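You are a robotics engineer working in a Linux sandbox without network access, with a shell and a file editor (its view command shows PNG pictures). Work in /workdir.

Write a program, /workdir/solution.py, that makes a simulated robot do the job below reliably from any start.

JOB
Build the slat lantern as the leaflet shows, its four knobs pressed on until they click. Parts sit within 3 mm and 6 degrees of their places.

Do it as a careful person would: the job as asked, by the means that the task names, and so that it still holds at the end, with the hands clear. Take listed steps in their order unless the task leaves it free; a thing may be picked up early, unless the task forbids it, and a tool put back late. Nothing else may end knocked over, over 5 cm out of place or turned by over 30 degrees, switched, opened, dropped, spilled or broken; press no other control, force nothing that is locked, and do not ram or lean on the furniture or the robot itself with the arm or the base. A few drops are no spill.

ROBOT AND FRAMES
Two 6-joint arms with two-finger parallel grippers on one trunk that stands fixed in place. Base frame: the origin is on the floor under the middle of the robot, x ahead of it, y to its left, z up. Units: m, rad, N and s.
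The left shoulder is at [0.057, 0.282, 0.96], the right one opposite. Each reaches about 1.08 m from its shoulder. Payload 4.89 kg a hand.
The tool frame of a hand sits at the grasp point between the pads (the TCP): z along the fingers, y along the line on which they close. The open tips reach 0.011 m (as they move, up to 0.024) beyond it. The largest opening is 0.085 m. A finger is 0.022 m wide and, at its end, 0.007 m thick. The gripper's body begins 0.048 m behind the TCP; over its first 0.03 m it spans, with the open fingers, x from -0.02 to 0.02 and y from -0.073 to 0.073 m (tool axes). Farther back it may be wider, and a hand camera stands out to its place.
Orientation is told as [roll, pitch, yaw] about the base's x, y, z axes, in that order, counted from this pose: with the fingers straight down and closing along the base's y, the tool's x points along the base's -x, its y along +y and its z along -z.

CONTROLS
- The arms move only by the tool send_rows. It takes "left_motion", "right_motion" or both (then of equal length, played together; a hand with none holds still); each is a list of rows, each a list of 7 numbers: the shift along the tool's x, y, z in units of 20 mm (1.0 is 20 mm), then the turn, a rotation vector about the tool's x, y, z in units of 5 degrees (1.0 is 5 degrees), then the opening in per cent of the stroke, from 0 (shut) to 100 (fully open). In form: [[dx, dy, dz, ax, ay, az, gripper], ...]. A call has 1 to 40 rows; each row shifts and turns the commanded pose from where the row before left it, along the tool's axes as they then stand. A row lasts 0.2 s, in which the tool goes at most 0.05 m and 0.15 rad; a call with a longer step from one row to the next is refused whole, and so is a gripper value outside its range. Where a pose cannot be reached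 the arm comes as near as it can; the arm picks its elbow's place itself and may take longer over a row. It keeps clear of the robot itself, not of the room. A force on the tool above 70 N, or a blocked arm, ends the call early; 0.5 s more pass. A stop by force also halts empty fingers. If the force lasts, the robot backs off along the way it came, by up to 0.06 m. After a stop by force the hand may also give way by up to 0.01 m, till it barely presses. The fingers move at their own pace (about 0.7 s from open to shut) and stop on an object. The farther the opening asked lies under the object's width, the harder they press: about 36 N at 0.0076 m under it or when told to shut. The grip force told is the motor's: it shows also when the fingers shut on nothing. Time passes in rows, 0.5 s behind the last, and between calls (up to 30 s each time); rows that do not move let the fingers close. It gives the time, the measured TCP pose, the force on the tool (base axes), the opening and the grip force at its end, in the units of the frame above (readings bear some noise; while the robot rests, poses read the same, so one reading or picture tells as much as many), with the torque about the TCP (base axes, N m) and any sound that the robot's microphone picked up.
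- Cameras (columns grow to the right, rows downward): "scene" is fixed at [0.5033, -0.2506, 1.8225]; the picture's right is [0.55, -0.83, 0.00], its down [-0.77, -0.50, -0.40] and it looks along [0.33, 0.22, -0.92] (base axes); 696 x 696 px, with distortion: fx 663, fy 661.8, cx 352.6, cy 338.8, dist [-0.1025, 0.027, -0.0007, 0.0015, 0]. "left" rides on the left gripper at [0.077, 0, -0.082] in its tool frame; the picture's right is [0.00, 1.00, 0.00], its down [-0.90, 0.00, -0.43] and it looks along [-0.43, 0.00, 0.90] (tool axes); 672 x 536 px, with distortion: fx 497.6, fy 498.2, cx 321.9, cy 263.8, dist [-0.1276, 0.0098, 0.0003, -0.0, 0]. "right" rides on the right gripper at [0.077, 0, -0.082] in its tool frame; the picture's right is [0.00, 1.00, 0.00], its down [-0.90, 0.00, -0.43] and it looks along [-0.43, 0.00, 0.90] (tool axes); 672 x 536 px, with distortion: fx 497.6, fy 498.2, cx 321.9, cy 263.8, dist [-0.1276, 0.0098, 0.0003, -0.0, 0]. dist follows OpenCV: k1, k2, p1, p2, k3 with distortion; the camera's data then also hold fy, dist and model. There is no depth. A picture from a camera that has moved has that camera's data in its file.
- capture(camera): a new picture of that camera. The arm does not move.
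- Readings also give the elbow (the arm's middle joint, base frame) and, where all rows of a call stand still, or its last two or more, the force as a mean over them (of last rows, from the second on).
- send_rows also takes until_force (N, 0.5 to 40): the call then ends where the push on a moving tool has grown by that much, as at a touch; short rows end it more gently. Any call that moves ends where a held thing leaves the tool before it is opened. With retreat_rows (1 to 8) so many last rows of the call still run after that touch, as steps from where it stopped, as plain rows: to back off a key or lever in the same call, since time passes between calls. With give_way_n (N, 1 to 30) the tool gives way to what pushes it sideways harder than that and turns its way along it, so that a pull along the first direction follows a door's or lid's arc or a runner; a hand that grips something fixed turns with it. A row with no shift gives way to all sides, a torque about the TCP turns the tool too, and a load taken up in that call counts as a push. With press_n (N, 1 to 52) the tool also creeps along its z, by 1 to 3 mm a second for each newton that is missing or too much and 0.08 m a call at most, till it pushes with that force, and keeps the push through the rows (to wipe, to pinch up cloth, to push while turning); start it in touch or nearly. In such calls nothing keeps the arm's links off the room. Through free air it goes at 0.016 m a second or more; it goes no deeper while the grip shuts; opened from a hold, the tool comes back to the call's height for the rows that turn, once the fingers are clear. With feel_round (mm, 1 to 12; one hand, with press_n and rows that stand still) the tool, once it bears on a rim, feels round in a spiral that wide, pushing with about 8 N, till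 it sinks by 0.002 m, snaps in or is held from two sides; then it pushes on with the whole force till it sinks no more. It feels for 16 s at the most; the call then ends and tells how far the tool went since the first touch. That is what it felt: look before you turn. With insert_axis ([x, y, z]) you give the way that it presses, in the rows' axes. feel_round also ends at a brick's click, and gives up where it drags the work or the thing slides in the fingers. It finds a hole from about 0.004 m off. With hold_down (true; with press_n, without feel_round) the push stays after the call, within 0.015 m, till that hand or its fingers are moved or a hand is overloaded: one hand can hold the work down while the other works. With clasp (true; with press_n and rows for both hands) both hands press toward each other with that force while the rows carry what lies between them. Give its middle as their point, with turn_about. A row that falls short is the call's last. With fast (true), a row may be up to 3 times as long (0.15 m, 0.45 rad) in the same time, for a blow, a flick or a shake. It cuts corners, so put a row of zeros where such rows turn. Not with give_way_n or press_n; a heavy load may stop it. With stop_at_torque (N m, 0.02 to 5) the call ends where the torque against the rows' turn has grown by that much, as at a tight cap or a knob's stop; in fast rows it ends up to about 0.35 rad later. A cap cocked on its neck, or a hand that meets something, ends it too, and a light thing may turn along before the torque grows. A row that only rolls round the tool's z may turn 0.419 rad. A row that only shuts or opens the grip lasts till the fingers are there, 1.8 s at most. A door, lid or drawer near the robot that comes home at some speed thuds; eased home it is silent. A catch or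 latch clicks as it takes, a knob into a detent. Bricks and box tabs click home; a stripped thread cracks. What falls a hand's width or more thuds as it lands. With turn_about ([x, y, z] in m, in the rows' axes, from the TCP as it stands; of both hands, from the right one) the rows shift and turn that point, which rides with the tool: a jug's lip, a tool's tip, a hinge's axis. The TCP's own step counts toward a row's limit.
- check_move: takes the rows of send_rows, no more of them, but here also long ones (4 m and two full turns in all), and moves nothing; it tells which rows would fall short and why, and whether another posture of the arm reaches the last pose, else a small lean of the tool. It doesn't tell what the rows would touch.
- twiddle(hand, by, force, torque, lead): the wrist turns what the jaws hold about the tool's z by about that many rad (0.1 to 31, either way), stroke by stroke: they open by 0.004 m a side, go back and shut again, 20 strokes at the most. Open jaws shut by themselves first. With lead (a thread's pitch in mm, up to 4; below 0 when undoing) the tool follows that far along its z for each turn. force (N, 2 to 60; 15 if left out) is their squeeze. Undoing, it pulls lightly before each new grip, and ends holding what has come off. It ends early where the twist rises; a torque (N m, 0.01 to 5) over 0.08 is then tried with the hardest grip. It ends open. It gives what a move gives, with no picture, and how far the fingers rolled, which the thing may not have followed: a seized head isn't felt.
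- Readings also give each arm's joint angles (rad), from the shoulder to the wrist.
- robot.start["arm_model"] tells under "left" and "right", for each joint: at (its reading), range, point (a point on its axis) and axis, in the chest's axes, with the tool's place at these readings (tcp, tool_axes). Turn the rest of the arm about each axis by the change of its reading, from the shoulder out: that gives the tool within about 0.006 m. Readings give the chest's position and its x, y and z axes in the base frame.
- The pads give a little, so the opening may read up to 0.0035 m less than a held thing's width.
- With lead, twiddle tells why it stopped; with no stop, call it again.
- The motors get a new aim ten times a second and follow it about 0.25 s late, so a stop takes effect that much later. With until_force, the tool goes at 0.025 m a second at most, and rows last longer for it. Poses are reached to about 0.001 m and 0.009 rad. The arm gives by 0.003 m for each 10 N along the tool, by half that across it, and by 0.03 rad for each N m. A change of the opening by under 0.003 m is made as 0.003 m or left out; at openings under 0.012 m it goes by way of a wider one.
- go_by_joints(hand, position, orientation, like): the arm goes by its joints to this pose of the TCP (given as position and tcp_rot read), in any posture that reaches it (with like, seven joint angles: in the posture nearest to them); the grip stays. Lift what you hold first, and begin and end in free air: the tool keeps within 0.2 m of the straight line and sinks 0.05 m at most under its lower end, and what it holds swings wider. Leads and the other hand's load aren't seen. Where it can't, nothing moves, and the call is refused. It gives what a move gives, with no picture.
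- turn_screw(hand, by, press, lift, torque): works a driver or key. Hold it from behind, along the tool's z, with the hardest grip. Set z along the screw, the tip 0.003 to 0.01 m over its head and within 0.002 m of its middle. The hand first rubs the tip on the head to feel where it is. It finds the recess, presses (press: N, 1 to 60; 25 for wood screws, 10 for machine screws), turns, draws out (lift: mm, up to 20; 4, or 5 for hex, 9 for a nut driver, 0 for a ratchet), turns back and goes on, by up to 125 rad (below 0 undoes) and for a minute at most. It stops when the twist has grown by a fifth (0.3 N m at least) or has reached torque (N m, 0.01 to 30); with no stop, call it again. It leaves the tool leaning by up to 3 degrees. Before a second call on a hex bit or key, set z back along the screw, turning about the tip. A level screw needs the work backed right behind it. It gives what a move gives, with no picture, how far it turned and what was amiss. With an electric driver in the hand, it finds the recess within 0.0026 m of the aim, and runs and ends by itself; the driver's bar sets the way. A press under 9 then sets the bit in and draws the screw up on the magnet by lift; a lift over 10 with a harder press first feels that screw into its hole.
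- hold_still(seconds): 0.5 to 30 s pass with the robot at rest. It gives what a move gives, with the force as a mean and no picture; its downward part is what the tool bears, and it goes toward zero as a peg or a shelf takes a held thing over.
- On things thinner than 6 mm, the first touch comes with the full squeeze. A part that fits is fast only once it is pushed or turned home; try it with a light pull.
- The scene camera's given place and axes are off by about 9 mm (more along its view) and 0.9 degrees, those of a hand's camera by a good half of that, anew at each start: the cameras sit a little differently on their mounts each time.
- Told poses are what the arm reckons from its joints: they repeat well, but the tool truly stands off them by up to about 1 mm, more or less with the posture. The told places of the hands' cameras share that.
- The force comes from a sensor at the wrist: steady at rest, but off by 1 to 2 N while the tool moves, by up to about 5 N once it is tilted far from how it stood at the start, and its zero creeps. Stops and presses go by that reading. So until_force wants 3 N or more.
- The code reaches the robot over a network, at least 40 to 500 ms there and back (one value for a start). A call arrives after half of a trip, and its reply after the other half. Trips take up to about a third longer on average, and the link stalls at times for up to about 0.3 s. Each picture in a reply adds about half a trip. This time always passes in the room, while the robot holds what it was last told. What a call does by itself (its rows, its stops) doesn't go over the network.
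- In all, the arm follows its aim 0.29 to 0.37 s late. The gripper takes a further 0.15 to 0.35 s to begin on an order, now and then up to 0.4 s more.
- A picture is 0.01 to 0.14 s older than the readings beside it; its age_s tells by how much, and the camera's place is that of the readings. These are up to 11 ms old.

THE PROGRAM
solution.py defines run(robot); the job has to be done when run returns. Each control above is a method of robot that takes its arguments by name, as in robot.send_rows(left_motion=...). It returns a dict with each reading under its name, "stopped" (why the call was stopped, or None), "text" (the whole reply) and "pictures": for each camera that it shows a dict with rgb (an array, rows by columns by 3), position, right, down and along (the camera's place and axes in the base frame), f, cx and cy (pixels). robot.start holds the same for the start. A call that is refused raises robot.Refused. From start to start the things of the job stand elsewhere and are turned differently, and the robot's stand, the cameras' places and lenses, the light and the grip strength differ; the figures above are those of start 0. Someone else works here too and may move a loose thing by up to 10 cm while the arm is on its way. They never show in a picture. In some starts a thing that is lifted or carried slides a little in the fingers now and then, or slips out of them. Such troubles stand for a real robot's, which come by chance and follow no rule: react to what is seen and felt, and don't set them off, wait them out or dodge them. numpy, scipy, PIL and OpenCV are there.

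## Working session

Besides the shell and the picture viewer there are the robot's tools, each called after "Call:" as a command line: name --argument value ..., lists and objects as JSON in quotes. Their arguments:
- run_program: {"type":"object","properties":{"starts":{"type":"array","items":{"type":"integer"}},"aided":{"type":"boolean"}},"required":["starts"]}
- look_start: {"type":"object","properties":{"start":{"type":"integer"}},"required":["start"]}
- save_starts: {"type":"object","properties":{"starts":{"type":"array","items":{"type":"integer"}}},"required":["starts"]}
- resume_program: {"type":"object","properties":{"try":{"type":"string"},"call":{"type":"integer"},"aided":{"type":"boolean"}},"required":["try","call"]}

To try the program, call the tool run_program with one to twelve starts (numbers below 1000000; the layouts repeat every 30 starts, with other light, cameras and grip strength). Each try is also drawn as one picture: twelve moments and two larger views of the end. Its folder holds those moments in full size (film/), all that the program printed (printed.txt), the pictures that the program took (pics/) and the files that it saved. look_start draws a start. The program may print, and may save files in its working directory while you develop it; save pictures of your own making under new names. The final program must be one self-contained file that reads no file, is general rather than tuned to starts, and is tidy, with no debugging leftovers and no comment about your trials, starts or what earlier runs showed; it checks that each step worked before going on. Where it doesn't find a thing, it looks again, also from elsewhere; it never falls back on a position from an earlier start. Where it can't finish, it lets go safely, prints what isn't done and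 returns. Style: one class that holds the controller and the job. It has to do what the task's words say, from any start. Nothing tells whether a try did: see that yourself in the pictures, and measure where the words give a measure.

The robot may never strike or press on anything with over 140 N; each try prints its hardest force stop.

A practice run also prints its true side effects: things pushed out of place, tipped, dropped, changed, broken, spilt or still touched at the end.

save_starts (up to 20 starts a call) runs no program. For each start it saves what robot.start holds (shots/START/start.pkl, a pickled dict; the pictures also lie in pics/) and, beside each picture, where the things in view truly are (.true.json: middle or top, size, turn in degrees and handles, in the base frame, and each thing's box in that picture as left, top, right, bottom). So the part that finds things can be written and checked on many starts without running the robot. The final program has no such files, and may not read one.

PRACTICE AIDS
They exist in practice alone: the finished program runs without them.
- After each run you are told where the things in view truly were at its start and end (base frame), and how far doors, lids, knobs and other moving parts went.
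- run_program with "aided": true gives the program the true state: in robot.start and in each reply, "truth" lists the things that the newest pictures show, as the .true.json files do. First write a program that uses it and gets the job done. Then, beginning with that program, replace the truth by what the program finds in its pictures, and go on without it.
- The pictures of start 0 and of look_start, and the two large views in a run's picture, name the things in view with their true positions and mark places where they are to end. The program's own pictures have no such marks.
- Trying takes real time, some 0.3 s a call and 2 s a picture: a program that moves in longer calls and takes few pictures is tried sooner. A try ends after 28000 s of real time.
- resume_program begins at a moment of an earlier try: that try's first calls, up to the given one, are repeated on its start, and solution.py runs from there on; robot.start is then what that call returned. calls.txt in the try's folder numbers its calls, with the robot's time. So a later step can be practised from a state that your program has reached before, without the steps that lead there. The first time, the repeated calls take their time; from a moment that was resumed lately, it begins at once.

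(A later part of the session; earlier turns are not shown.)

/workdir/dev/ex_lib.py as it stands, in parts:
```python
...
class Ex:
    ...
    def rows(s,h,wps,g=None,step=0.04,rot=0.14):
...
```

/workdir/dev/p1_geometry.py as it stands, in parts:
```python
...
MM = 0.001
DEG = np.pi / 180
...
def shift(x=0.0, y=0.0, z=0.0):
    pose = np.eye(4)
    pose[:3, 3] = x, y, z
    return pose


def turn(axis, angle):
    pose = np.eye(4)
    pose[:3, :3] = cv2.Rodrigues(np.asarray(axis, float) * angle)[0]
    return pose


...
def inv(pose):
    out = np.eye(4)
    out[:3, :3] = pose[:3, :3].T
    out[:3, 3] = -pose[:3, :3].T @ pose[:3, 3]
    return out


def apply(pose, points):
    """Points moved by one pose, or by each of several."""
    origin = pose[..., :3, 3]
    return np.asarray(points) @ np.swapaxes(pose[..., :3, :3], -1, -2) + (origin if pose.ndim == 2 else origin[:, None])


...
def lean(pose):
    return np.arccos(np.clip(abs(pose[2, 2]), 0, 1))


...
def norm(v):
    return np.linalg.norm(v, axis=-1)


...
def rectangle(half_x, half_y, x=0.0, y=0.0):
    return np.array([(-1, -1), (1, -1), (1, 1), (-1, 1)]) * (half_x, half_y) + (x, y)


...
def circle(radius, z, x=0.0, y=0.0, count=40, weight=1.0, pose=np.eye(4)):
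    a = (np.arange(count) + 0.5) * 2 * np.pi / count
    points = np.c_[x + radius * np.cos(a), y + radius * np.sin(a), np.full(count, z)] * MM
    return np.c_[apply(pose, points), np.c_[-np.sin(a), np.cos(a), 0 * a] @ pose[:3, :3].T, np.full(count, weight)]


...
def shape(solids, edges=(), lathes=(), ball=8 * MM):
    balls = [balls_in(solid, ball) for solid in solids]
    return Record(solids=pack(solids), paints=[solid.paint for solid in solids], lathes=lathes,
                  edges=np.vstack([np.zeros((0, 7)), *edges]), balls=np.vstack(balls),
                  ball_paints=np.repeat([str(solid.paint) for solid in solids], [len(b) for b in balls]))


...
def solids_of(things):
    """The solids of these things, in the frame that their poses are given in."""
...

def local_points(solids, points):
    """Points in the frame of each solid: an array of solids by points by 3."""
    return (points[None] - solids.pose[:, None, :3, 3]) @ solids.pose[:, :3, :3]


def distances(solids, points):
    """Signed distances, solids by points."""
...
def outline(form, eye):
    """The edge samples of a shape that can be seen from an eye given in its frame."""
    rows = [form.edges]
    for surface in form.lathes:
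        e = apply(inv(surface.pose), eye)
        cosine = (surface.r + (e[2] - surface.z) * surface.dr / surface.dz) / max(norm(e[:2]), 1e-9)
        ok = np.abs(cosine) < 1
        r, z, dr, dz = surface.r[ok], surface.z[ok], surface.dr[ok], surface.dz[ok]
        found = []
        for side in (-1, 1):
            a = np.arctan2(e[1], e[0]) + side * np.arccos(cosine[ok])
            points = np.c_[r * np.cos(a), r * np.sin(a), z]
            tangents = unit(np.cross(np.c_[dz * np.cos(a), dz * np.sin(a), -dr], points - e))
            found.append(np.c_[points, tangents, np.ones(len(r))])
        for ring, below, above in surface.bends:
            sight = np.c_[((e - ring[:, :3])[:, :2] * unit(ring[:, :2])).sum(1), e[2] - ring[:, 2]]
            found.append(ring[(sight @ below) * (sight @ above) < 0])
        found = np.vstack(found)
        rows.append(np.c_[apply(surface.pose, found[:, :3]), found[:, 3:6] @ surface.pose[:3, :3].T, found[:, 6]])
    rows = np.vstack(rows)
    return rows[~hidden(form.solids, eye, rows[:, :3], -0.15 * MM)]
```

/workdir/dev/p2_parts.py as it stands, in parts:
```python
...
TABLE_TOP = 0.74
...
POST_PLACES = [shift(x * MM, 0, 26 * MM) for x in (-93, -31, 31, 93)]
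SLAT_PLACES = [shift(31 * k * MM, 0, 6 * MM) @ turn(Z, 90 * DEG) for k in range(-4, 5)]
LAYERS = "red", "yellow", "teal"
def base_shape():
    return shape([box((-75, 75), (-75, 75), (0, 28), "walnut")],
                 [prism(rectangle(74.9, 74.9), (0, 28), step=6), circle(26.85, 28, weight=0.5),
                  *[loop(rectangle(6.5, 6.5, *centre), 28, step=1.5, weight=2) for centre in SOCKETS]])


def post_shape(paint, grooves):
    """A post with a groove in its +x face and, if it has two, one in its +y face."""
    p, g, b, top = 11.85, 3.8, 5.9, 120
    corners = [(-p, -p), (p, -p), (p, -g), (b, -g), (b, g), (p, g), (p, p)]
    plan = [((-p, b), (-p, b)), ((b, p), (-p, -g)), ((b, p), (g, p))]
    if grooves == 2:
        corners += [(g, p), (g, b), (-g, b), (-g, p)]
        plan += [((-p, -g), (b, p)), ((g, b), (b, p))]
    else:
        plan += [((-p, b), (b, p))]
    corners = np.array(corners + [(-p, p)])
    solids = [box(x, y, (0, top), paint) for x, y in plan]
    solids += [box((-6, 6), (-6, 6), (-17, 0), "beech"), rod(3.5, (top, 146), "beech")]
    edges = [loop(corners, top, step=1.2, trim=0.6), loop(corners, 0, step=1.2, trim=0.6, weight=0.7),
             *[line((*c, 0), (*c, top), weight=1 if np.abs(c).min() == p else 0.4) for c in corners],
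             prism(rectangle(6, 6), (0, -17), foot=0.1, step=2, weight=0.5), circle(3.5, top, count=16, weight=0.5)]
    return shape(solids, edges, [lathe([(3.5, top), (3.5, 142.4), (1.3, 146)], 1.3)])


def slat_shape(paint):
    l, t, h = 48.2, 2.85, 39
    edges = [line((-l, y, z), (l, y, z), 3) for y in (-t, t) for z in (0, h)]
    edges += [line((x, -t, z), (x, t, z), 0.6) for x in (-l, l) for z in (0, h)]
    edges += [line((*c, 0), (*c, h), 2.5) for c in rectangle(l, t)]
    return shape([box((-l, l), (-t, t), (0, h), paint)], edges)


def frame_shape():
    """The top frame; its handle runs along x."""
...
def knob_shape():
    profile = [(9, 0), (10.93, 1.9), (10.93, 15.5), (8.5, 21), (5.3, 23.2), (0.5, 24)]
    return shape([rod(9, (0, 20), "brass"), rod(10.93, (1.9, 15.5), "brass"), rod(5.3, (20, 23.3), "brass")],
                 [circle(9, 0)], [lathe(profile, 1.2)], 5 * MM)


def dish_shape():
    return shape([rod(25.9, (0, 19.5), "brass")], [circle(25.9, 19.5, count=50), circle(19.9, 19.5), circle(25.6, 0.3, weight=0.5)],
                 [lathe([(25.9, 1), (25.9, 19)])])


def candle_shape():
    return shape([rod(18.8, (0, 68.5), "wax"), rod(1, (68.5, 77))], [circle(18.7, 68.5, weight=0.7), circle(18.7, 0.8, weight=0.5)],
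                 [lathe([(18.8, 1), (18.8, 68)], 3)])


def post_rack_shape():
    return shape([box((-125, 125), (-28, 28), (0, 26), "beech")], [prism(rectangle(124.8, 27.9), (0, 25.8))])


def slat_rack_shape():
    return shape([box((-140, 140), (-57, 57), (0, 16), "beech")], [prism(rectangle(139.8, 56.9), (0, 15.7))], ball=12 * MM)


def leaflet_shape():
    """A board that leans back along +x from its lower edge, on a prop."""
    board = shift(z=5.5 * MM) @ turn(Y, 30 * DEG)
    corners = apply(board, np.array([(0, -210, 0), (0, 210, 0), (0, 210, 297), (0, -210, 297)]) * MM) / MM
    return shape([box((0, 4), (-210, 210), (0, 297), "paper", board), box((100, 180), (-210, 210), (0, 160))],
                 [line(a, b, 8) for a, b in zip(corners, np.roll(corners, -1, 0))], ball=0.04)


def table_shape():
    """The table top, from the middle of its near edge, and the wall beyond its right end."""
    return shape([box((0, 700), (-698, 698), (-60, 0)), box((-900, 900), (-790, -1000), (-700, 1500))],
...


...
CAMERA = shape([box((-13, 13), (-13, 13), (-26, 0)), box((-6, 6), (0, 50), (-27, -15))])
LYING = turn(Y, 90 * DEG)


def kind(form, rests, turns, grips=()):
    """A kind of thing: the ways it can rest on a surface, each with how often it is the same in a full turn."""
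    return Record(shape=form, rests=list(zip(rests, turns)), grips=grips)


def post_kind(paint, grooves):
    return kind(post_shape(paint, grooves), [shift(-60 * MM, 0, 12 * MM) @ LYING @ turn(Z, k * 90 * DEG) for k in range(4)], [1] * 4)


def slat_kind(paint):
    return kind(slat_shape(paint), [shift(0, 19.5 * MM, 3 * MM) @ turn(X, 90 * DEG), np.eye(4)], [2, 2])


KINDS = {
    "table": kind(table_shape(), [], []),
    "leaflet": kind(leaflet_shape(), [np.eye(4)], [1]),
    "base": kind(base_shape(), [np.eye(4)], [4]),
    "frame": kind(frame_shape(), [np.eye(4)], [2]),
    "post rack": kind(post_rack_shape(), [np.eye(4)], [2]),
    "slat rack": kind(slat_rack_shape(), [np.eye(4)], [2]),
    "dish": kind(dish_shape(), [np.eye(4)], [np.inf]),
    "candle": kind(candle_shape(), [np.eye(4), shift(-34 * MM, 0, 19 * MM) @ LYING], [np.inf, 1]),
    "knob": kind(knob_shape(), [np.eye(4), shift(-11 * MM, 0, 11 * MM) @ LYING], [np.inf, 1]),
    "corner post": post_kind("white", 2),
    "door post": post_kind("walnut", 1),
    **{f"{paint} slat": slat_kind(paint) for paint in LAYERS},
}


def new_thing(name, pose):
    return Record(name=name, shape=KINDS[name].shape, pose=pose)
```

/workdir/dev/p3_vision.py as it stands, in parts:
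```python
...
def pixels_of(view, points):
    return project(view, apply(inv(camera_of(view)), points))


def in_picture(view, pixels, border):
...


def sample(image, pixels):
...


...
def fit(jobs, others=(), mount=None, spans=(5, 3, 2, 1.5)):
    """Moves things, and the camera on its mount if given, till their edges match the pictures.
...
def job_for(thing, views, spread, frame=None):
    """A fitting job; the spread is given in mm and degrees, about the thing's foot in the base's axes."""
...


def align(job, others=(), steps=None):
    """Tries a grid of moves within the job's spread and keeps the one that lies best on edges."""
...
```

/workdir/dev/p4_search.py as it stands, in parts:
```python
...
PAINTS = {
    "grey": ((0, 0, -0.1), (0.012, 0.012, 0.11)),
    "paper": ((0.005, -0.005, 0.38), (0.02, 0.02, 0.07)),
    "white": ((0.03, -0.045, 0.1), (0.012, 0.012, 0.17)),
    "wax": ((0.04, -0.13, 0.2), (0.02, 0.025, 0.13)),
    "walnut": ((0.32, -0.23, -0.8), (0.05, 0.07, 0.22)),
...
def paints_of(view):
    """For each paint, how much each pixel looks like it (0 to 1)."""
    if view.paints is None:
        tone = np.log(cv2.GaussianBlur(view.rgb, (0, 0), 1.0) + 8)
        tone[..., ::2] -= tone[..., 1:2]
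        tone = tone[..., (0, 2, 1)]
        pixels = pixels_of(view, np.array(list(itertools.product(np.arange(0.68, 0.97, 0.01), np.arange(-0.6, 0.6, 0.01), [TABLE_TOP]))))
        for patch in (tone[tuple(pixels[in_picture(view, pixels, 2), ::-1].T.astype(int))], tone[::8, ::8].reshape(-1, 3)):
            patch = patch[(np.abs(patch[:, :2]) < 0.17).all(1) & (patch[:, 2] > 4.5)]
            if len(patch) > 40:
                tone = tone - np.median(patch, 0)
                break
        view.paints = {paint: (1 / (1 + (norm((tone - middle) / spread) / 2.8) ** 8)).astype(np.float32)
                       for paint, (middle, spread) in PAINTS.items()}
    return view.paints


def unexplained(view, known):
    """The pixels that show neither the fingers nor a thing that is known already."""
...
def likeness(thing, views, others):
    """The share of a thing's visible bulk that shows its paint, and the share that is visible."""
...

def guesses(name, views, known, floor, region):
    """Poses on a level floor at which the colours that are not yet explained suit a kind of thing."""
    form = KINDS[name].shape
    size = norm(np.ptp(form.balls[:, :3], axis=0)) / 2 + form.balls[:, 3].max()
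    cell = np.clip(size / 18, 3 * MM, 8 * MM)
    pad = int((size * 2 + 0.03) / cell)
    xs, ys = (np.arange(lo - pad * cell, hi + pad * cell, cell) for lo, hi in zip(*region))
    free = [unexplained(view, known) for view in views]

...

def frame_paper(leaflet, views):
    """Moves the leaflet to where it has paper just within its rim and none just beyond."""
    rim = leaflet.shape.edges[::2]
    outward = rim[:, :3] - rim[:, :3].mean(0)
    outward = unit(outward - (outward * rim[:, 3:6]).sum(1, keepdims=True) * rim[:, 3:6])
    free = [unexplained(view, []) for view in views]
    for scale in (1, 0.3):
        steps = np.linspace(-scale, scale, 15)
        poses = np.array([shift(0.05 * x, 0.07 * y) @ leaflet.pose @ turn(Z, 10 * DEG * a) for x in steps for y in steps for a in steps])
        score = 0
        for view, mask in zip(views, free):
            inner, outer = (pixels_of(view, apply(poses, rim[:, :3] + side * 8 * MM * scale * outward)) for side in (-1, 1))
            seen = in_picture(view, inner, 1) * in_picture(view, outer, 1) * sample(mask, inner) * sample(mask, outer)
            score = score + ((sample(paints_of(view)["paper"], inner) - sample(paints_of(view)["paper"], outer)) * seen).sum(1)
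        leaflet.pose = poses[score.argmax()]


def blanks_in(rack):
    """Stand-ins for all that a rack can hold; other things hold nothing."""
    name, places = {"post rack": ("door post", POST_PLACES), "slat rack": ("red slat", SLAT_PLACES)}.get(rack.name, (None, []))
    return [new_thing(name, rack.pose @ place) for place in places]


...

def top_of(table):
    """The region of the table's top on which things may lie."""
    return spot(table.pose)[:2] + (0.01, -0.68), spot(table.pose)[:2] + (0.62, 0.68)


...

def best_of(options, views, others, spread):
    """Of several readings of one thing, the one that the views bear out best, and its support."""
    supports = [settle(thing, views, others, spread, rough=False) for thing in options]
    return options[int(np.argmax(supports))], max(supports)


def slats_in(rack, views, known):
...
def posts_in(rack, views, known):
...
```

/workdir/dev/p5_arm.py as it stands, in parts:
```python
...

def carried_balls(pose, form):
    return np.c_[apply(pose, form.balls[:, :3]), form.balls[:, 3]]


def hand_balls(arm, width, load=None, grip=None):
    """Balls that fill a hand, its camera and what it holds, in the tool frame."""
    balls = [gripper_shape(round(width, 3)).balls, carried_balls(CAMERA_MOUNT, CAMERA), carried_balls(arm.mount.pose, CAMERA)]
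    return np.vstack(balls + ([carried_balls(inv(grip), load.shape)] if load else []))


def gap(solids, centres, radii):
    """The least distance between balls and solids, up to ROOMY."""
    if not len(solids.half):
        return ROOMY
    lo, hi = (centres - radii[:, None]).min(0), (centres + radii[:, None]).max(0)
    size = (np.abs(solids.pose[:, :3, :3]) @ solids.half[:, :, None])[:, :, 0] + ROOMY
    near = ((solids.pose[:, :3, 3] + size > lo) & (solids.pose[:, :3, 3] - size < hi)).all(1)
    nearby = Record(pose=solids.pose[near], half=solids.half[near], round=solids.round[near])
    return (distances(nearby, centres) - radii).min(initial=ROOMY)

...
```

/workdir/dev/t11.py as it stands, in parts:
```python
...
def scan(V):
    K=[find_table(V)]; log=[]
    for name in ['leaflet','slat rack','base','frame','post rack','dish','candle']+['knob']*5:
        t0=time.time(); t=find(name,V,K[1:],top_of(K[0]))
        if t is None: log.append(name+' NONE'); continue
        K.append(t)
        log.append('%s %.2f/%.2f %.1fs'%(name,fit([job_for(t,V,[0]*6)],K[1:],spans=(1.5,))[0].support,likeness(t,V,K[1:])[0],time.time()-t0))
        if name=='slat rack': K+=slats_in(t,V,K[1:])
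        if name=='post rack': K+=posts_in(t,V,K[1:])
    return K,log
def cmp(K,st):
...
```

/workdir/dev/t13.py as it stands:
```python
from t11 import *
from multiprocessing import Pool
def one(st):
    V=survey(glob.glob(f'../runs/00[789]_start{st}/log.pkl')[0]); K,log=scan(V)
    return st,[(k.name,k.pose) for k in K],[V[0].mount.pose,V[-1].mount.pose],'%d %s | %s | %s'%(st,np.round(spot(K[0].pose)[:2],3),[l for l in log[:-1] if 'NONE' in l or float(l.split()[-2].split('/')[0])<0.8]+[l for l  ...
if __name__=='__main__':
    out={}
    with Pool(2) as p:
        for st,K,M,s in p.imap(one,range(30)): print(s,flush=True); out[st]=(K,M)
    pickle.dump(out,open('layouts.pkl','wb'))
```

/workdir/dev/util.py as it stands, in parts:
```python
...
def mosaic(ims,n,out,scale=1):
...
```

View /workdir/tmp/a.png

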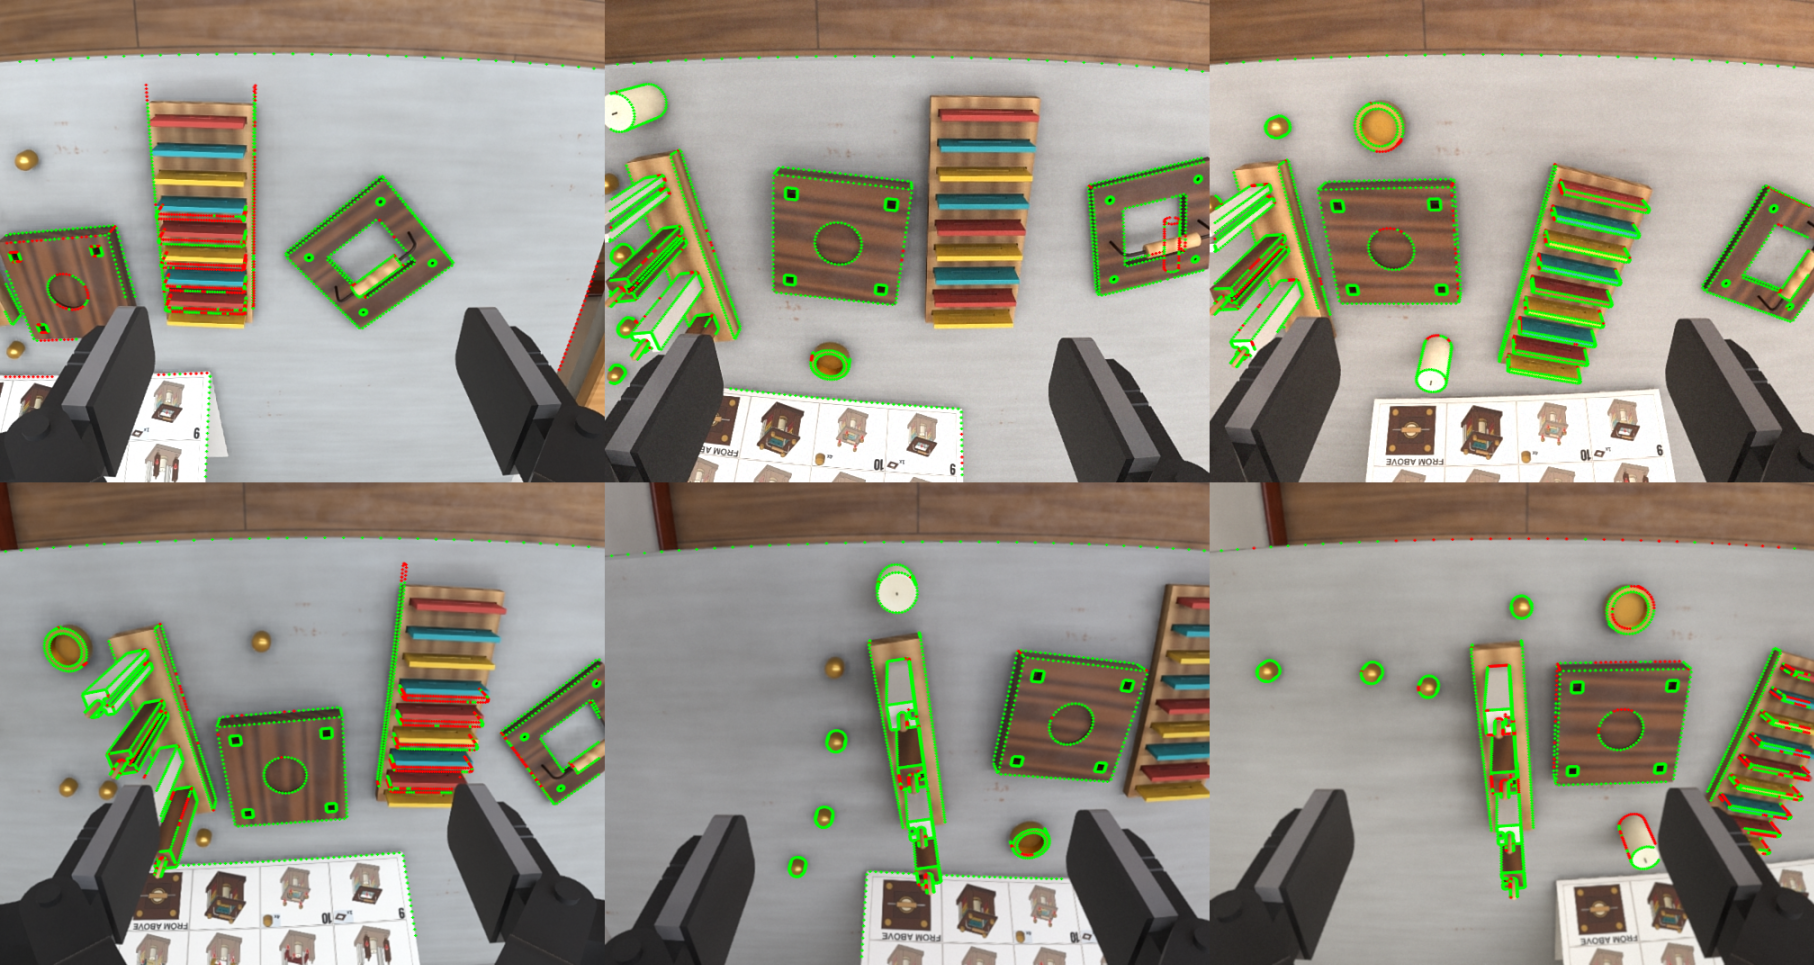

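```bash
cd /workdir/dev && export OMP_NUM_THREADS=1 OPENBLAS_NUM_THREADS=1 && python - <<'EOF'
import re
def sub(f,a,b):
    s=open(f).read(); assert s.count(a)==1,(f,a,s.count(a)); open(f,'w').write(s.replace(a,b))
sub('p1_geometry.py','''def local_points(''','''def carried_balls(pose, form):
    return np.c_[apply(pose, form.balls[:, :3]), form.balls[:, 3]]


def moved_edges(pose, edges):
    return np.c_[apply(pose, edges[:, :3]), edges[:, 3:6] @ pose[:3, :3].T, edges[:, 6]]


def merged(things):
    """One shape for several things, in the frame of the first."""
    parts = [Record(shape=t.shape, pose=inv(things[0].pose) @ t.pose) for t in things]
    return Record(solids=solids_of(parts), paints=[paint for p in parts for paint in p.shape.paints],
                  lathes=[Record(**{**vars(surface), "pose": p.pose @ surface.pose}) for p in parts for surface in p.shape.lathes],
                  edges=np.vstack([moved_edges(p.pose, p.shape.edges) for p in parts]),
                  balls=np.vstack([carried_balls(p.pose, p.shape) for p in parts]),
                  ball_paints=np.concatenate([p.shape.ball_paints for p in parts]))


def local_points(''')
sub('p1_geometry.py','''        found = np.vstack(found)
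        rows.append(np.c_[apply(surface.pose, found[:, :3]), found[:, 3:6] @ surface.pose[:3, :3].T, found[:, 6]])
''','''        rows.append(moved_edges(surface.pose, np.vstack(found)))
''')
sub('p5_arm.py','''def carried_balls(pose, form):
    return np.c_[apply(pose, form.balls[:, :3]), form.balls[:, 3]]


''','')
s=open('p2_parts.py').read()
s=s[:s.index('LYING = ')]
s=s.replace('''    """A post with a groove in its +x face and, if it has two, one in its +y face."""
    p, g, b, top = 11.85, 3.8, 5.9, 120
    corners = [(-p, -p), (p, -p), (p, -g), (b, -g), (b, g), (p, g), (p, p)]
''','''    """A post with a groove in its +x face and, if it has two, one in its +y face."""
    p, g, b, top = 11.85, 3.8, 5.9, 120
    corners = [(-p, -p), (p, -p), *([(p, -g), (b, -g), (b, g), (p, g)] if grooves else []), (p, p)]
''')
s+='''LYING = turn(Y, 90 * DEG)
UPRIGHT = np.eye(4)


def kind(form, *rests):
    """A kind of thing. Each rest is a way in which it lies on a surface, with the range of headings to try (degrees)."""
    return Record(shape=form, rests=rests)


def post_kind(paint, grooves):
    return kind(post_shape(paint, grooves), (shift(-60 * MM, 0, 12 * MM) @ LYING, 0, 360))


def slat_kind(paint):
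    return kind(slat_shape(paint), (shift(0, 19.5 * MM, 3 * MM) @ turn(X, 90 * DEG), 0, 180), (UPRIGHT, 0, 180))


KINDS = {
    "table": kind(table_shape()),
    "leaflet": kind(leaflet_shape(), (UPRIGHT, -28, 30)),
    "base": kind(base_shape(), (UPRIGHT, -45, 45)),
    "frame": kind(frame_shape(), (UPRIGHT, 0, 180)),
    "post rack": kind(post_rack_shape(), (UPRIGHT, -90, 90)),
    "slat rack": kind(slat_rack_shape(), (UPRIGHT, -90, 90)),
    "dish": kind(dish_shape(), (UPRIGHT, 0, 0)),
    "candle": kind(candle_shape(), (UPRIGHT, 0, 0), (shift(-34 * MM, 0, 19 * MM) @ LYING, 0, 360)),
    "knob": kind(knob_shape(), (UPRIGHT, 0, 0), (shift(-11 * MM, 0, 11 * MM) @ LYING, 0, 360)),
    "corner post": post_kind("white", 2),
    "door post": post_kind("walnut", 1),
    "any post": post_kind("any post", 0),
    "any slat": slat_kind("any slat"),
    **{f"{paint} slat": slat_kind(paint) for paint in LAYERS},
}
ROUND = "dish", "candle", "knob"
STOCK = {"post rack": ("any post", POST_PLACES), "slat rack": ("any slat", SLAT_PLACES)}


def new_thing(name, pose, on=None):
    """A thing on the table, or on another thing that it moves with."""
    return Record(name=name, shape=KINDS[name].shape, pose=pose, on=on)
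'''
open('p2_parts.py','w').write(s)

f='p4_search.py'
sub(f,'''                tone = tone - np.median(patch, 0)
                break
        view.paints = {paint: (1 / (1 + (norm((tone - middle) / spread) / 2.8) ** 8)).astype(np.float32)
                       for paint, (middle, spread) in PAINTS.items()}
''','''                tone = tone - np.median(patch, 0)
                break
        brightest = np.inf, np.inf, max(tone[..., 2].max(), 0.15)
        paints = {paint: (1 / (1 + (norm((tone - np.minimum(middle, brightest)) / spread) / 2.8) ** 8)).astype(np.float32)
                  for paint, (middle, spread) in PAINTS.items()}
        view.paints = {**paints, "any post": paints["white"] + paints["walnut"], "any slat": sum(paints[paint] for paint in LAYERS)}
''')
s=open(f).read()
a=s.index('def guesses('); b=s.index('def frame_paper(')
s=s[:a]+'''def guesses(form, rests, views, known, floor, region):
    """Poses on a level floor at which the colours that are not yet explained suit a shape."""
    size = norm(np.ptp(form.balls[:, :3], axis=0)) / 2 + form.balls[:, 3].max()
    cell = np.clip(size / 18, 3 * MM, 8 * MM)
    pad = int((size * 2 + 0.03) / cell)
    xs, ys = (np.arange(lo - pad * cell, hi + pad * cell, cell) for lo, hi in zip(*region))
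    free = [unexplained(view, known) for view in views]

    @functools.cache
    def evidence(paint, level, inside):
        points = np.dstack([*np.meshgrid(xs, ys, indexing="ij"), np.full((len(xs), len(ys)), floor + level * 2 * cell)])
        total = 0
        for view, mask in zip(views, free):
            pixels, paints = pixels_of(view, points), paints_of(view)
            field = paints[paint] - 0.7 * paints["grey"] if inside else -0.5 * paints[paint]
            total = total + sample(field * mask, pixels) * in_picture(view, pixels, 1)
        return total.astype(np.float32)

    found = []
    for rest, first, last in rests:
        painted = np.flatnonzero(form.ball_paints != "None")
        painted = np.random.default_rng(0).permutation(painted)[:100]
        points = apply(rest, form.balls[painted, :3])
        ring = np.array(list(itertools.product(*[np.linspace(-size - 0.02, size + 0.02, 31)] * 2, [0])))
        apart = distances(solids_of([Record(shape=form, pose=rest)]), ring + 6 * MM * Z).min(0)
        ring = ring[(apart > 6 * MM) & (apart < 8 * MM + size / 8)]
        ring = ring[::max(1, len(ring) // 30)]
        probes = [(p, str(paint), True, 1 / len(points)) for p, paint in zip(points, form.ball_paints[painted])]
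        probes += [(p, form.paints[0], False, 1 / len(ring)) for p in ring]
        yaws = np.linspace(first, last, max(1, int((last - first) * DEG * size / cell / 2)), endpoint=False) * DEG
        for half in np.array_split(yaws, 2 if last - first > 180 else 1):
            scores = np.zeros((len(half), len(xs) - 2 * pad, len(ys) - 2 * pad), np.float32)
            for score, yaw in zip(scores, half):
                for point, paint, inside, weight in probes:
                    i, j = pad + np.round(apply(turn(Z, yaw), point)[:2] / cell).astype(int)
                    score += np.float32(weight) * evidence(paint, round(point[2] / cell / 2), inside)[i:i + score.shape[0], j:j + score.shape[1]]
            for _ in range(4):
                k, i, j = np.unravel_index(scores.argmax(), scores.shape)
                found.append((scores[k, i, j], shift(xs[i + pad], ys[j + pad], floor) @ turn(Z, half[k]) @ rest))
                near = int(min(0.6 * size, 0.02) / cell) + 2
                scores[:, max(0, i - near):i + near, max(0, j - near):j + near] = -1
    found.sort(key=lambda entry: -entry[0])
    return [pose for score, pose in found if score > max(0.1, 0.6 * found[0][0])][:12]


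def settle(thing, views, others, spread, rough=True):
    """Fits one thing to the views and gives the share of its edges that they bear out."""
    spread = np.array(spread, float)
    if thing.name in ROUND and lean(thing.pose) < 10 * DEG:
        spread[5] = 0
    for share in (1, 0.4) if rough else ():
        align(job_for(thing, views, spread * share * (1, 1, 0, 0, 0, 1)), others)
    job, = fit([job_for(thing, views, spread)], others)
    return job.support if job.seen > 15 else 0


def settle_turned(thing, views, others, spread):
    """As settle, for a post or the frame: each is nearly the same after a quarter turn about its axis."""
    options = [Record(**{**vars(thing), "pose": thing.pose @ turn(Z, k * 90 * DEG)}) for k in range(2 if thing.name == "frame" else 4)]
    supports = [settle(option, views, others, spread, rough=False) for option in options]
    thing.pose = options[int(np.argmax(supports))].pose
    return max(supports)


'''+s[b:]
a=s.index('def blanks_in('); b=s.index('def top_of(')
s=s[:a]+'''def blanks_in(name, pose):
    """Stand-ins for all that a rack holds at first; other things hold nothing."""
    blank, places = STOCK.get(name, (None, []))
    return [new_thing(blank, pose @ place) for place in places]


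def find(name, views, known, region, floor=TABLE_TOP, form=None, rests=None):
    """The best match for a kind of thing that rests on a level floor within a region, or None."""
    form = form or merged([new_thing(name, UPRIGHT), *blanks_in(name, UPRIGHT)])
    best, merit = None, 0
    for pose in guesses(form, rests or KINDS[name].rests, views, known, floor, region):
        thing = Record(name=name, shape=form, pose=pose)
        if name == "leaflet":
            frame_paper(thing, views)
        support = settle(thing, views, known, (12, 12, 0.5, 0, 0, 9), rough=name != "leaflet")
        if name in ("frame", "corner post", "door post"):
            support = settle_turned(thing, views, known, (2, 2, 0.5, 0, 0, 2))
        like, _ = likeness(thing, views, known)
        overlap = -(distances(solids_of(known), apply(thing.pose, form.balls[:, :3])) - form.balls[:, 3]).min(initial=1)
        if support > 0.5 and like > 0.35 and overlap < 4 * MM and support * (1 + like) > merit:
            best, merit = new_thing(name, thing.pose), support * (1 + like)
    return best


'''+s[b:]
a=s.index('def best_of(')
s=s[:a]+'''def stock_of(rack, views, known):
    """The posts or slats that stand in a rack, told apart by their colours."""
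    blanks = blanks_in(rack.name, rack.pose)
    stock = []
    for blank in blanks:
        others = known + [b for b in blanks if b is not blank]
        names = ("corner post", "door post") if rack.name == "post rack" else [f"{paint} slat" for paint in LAYERS]
        options = [new_thing(name, blank.pose, rack) for name in names]
        likes = [likeness(option, views, others)[0] for option in options]
        if max(likes) > 0.35:
            stock.append(options[int(np.argmax(likes))])
    return stock
'''
open(f,'w').write(s)
sub('t11.py','''        if name=='slat rack': K+=slats_in(t,V,K[1:])
        if name=='post rack': K+=posts_in(t,V,K[1:])
''','''        if name in STOCK:
            S=stock_of(t,V,K[1:]); K+=S
            for p in S:
                if 'post' in p.name: settle_turned(p,V,K[1:],(2,2,.5,.5,.5,3))
''')
sub('t11.py',"t0=time.time(); t=find","t0=time.time(); t=find")
EOF
sed -i "s/<0.8\]/<0.65]/" t13.py; time python t13.py
```

```text
0 [ 0.61 -0.03] | [] | []
1 [0.61 0.07] | [] | []
2 [ 0.61 -0.13] | [] | []
3 [0.61 0.02] | [] | []
4 [0.61 0.07] | [] | ['door post off 1.3 mm 90.4 deg']
5 [ 0.61 -0.08] | [] | []
6 [ 0.61 -0.03] | [] | ['dish off 3.0 mm 0.0 deg']
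7 [ 0.61 -0.13] | [] | []
8 [0.61 0.07] | [] | ['door post off 1.7 mm 90.1 deg']
9 [ 0.61 -0.03] | [] | []
10 [ 0.61 -0.03] | [] | []
11 [0.61 0.07] | [] | []
12 [ 0.61 -0.08] | [] | []
13 [ 0.61 -0.13] | [] | ['red slat off 2.7 mm 0.6 deg', 'teal slat off 2.8 mm 0.6 deg']
14 [ 0.61 -0.03] | [] | []
15 [ 0.61 -0.13] | [] | []
16 [0.61 0.07] | [] | []
17 [0.66 0.02] | [] | []
18 [0.66 0.07] | [] | []
19 [0.61 0.02] | [] | []
20 [0.61 0.02] | [] | ['door post off 0.9 mm -90.9 deg']
21 [ 0.61 -0.03] | [] | []
22 [0.61 0.02] | [] | ['door post off 0.3 mm 90.4 deg']
23 [ 0.61 -0.08] | [] | []
24 [ 0.61 -0.03] | [] | []
25 [ 0.61 -0.13] | [] | []
26 [0.61 0.07] | [] | []
27 [0.61 0.02] | ['post rack 0.52/0.54 1.7s'] | []
28 [ 0.61 -0.13] | [] | []
29 [ 0.61 -0.03] | [] | []
real	3m44.453s
user	7m3.901s
sys	0m15.231s
```

```bash
cd /workdir/dev && export OMP_NUM_THREADS=1 OPENBLAS_NUM_THREADS=1 && cat >> dv.py <<'EOF'
COL={'walnut':(40,60,110),'beech':(120,180,220),'white':(255,255,255),'brass':(0,170,220),'wax':(200,240,250),'red':(40,40,220),'yellow':(0,220,240),'teal':(170,150,0),'paper':(230,230,230),None:(90,90,90)}
def topmap(things,title='',S=330):
    im=np.full((int(.68*S),int(1.3*S),3),150,np.uint8)
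    px=lambda p:np.c_[(0.65-p[:,1])*S,(1.24-p[:,0])*S].round().astype(np.int32)
    for t in things:
        if t.name=='table': cv2.polylines(im,[px(apply(t.pose,np.array([[0,-.7,0],[0,.7,0]])))],0,(0,0,0)); continue
        for P,h,r,c in zip(t.shape.solids.pose,t.shape.solids.half,t.shape.solids.round,t.shape.paints):
            C=np.array(list(itertools.product((-1,1),repeat=3)))*h if not r else np.array([(np.cos(a),np.sin(a),z) for a in np.arange(12)*np.pi/6 for z in(-1,1)])*h
            cv2.fillConvexPoly(im,cv2.convexHull(px(apply(t.pose@P,C))),COL[c])
    for s in(1,-1):
        for r,c in((.88,(255,0,0)),(.915,(0,130,0))): cv2.circle(im,tuple(px(np.array([[.06,.42*s,0]]))[0].tolist()),int(r*S),c,1)
    cv2.putText(im,title,(4,16),0,.55,(0,0,0),2); cv2.rectangle(im,(0,0),im.shape[1::-1],(0,0,0))
    return im
EOF
python -c "
from dv import *
LY=pickle.load(open('layouts.pkl','rb'))
mosaic([topmap([new_thing(*k) for k in LY[s][0]],str(s),300) for s in range(30)],5,'../tmp/a.png')"
```

```text
(no output)
```

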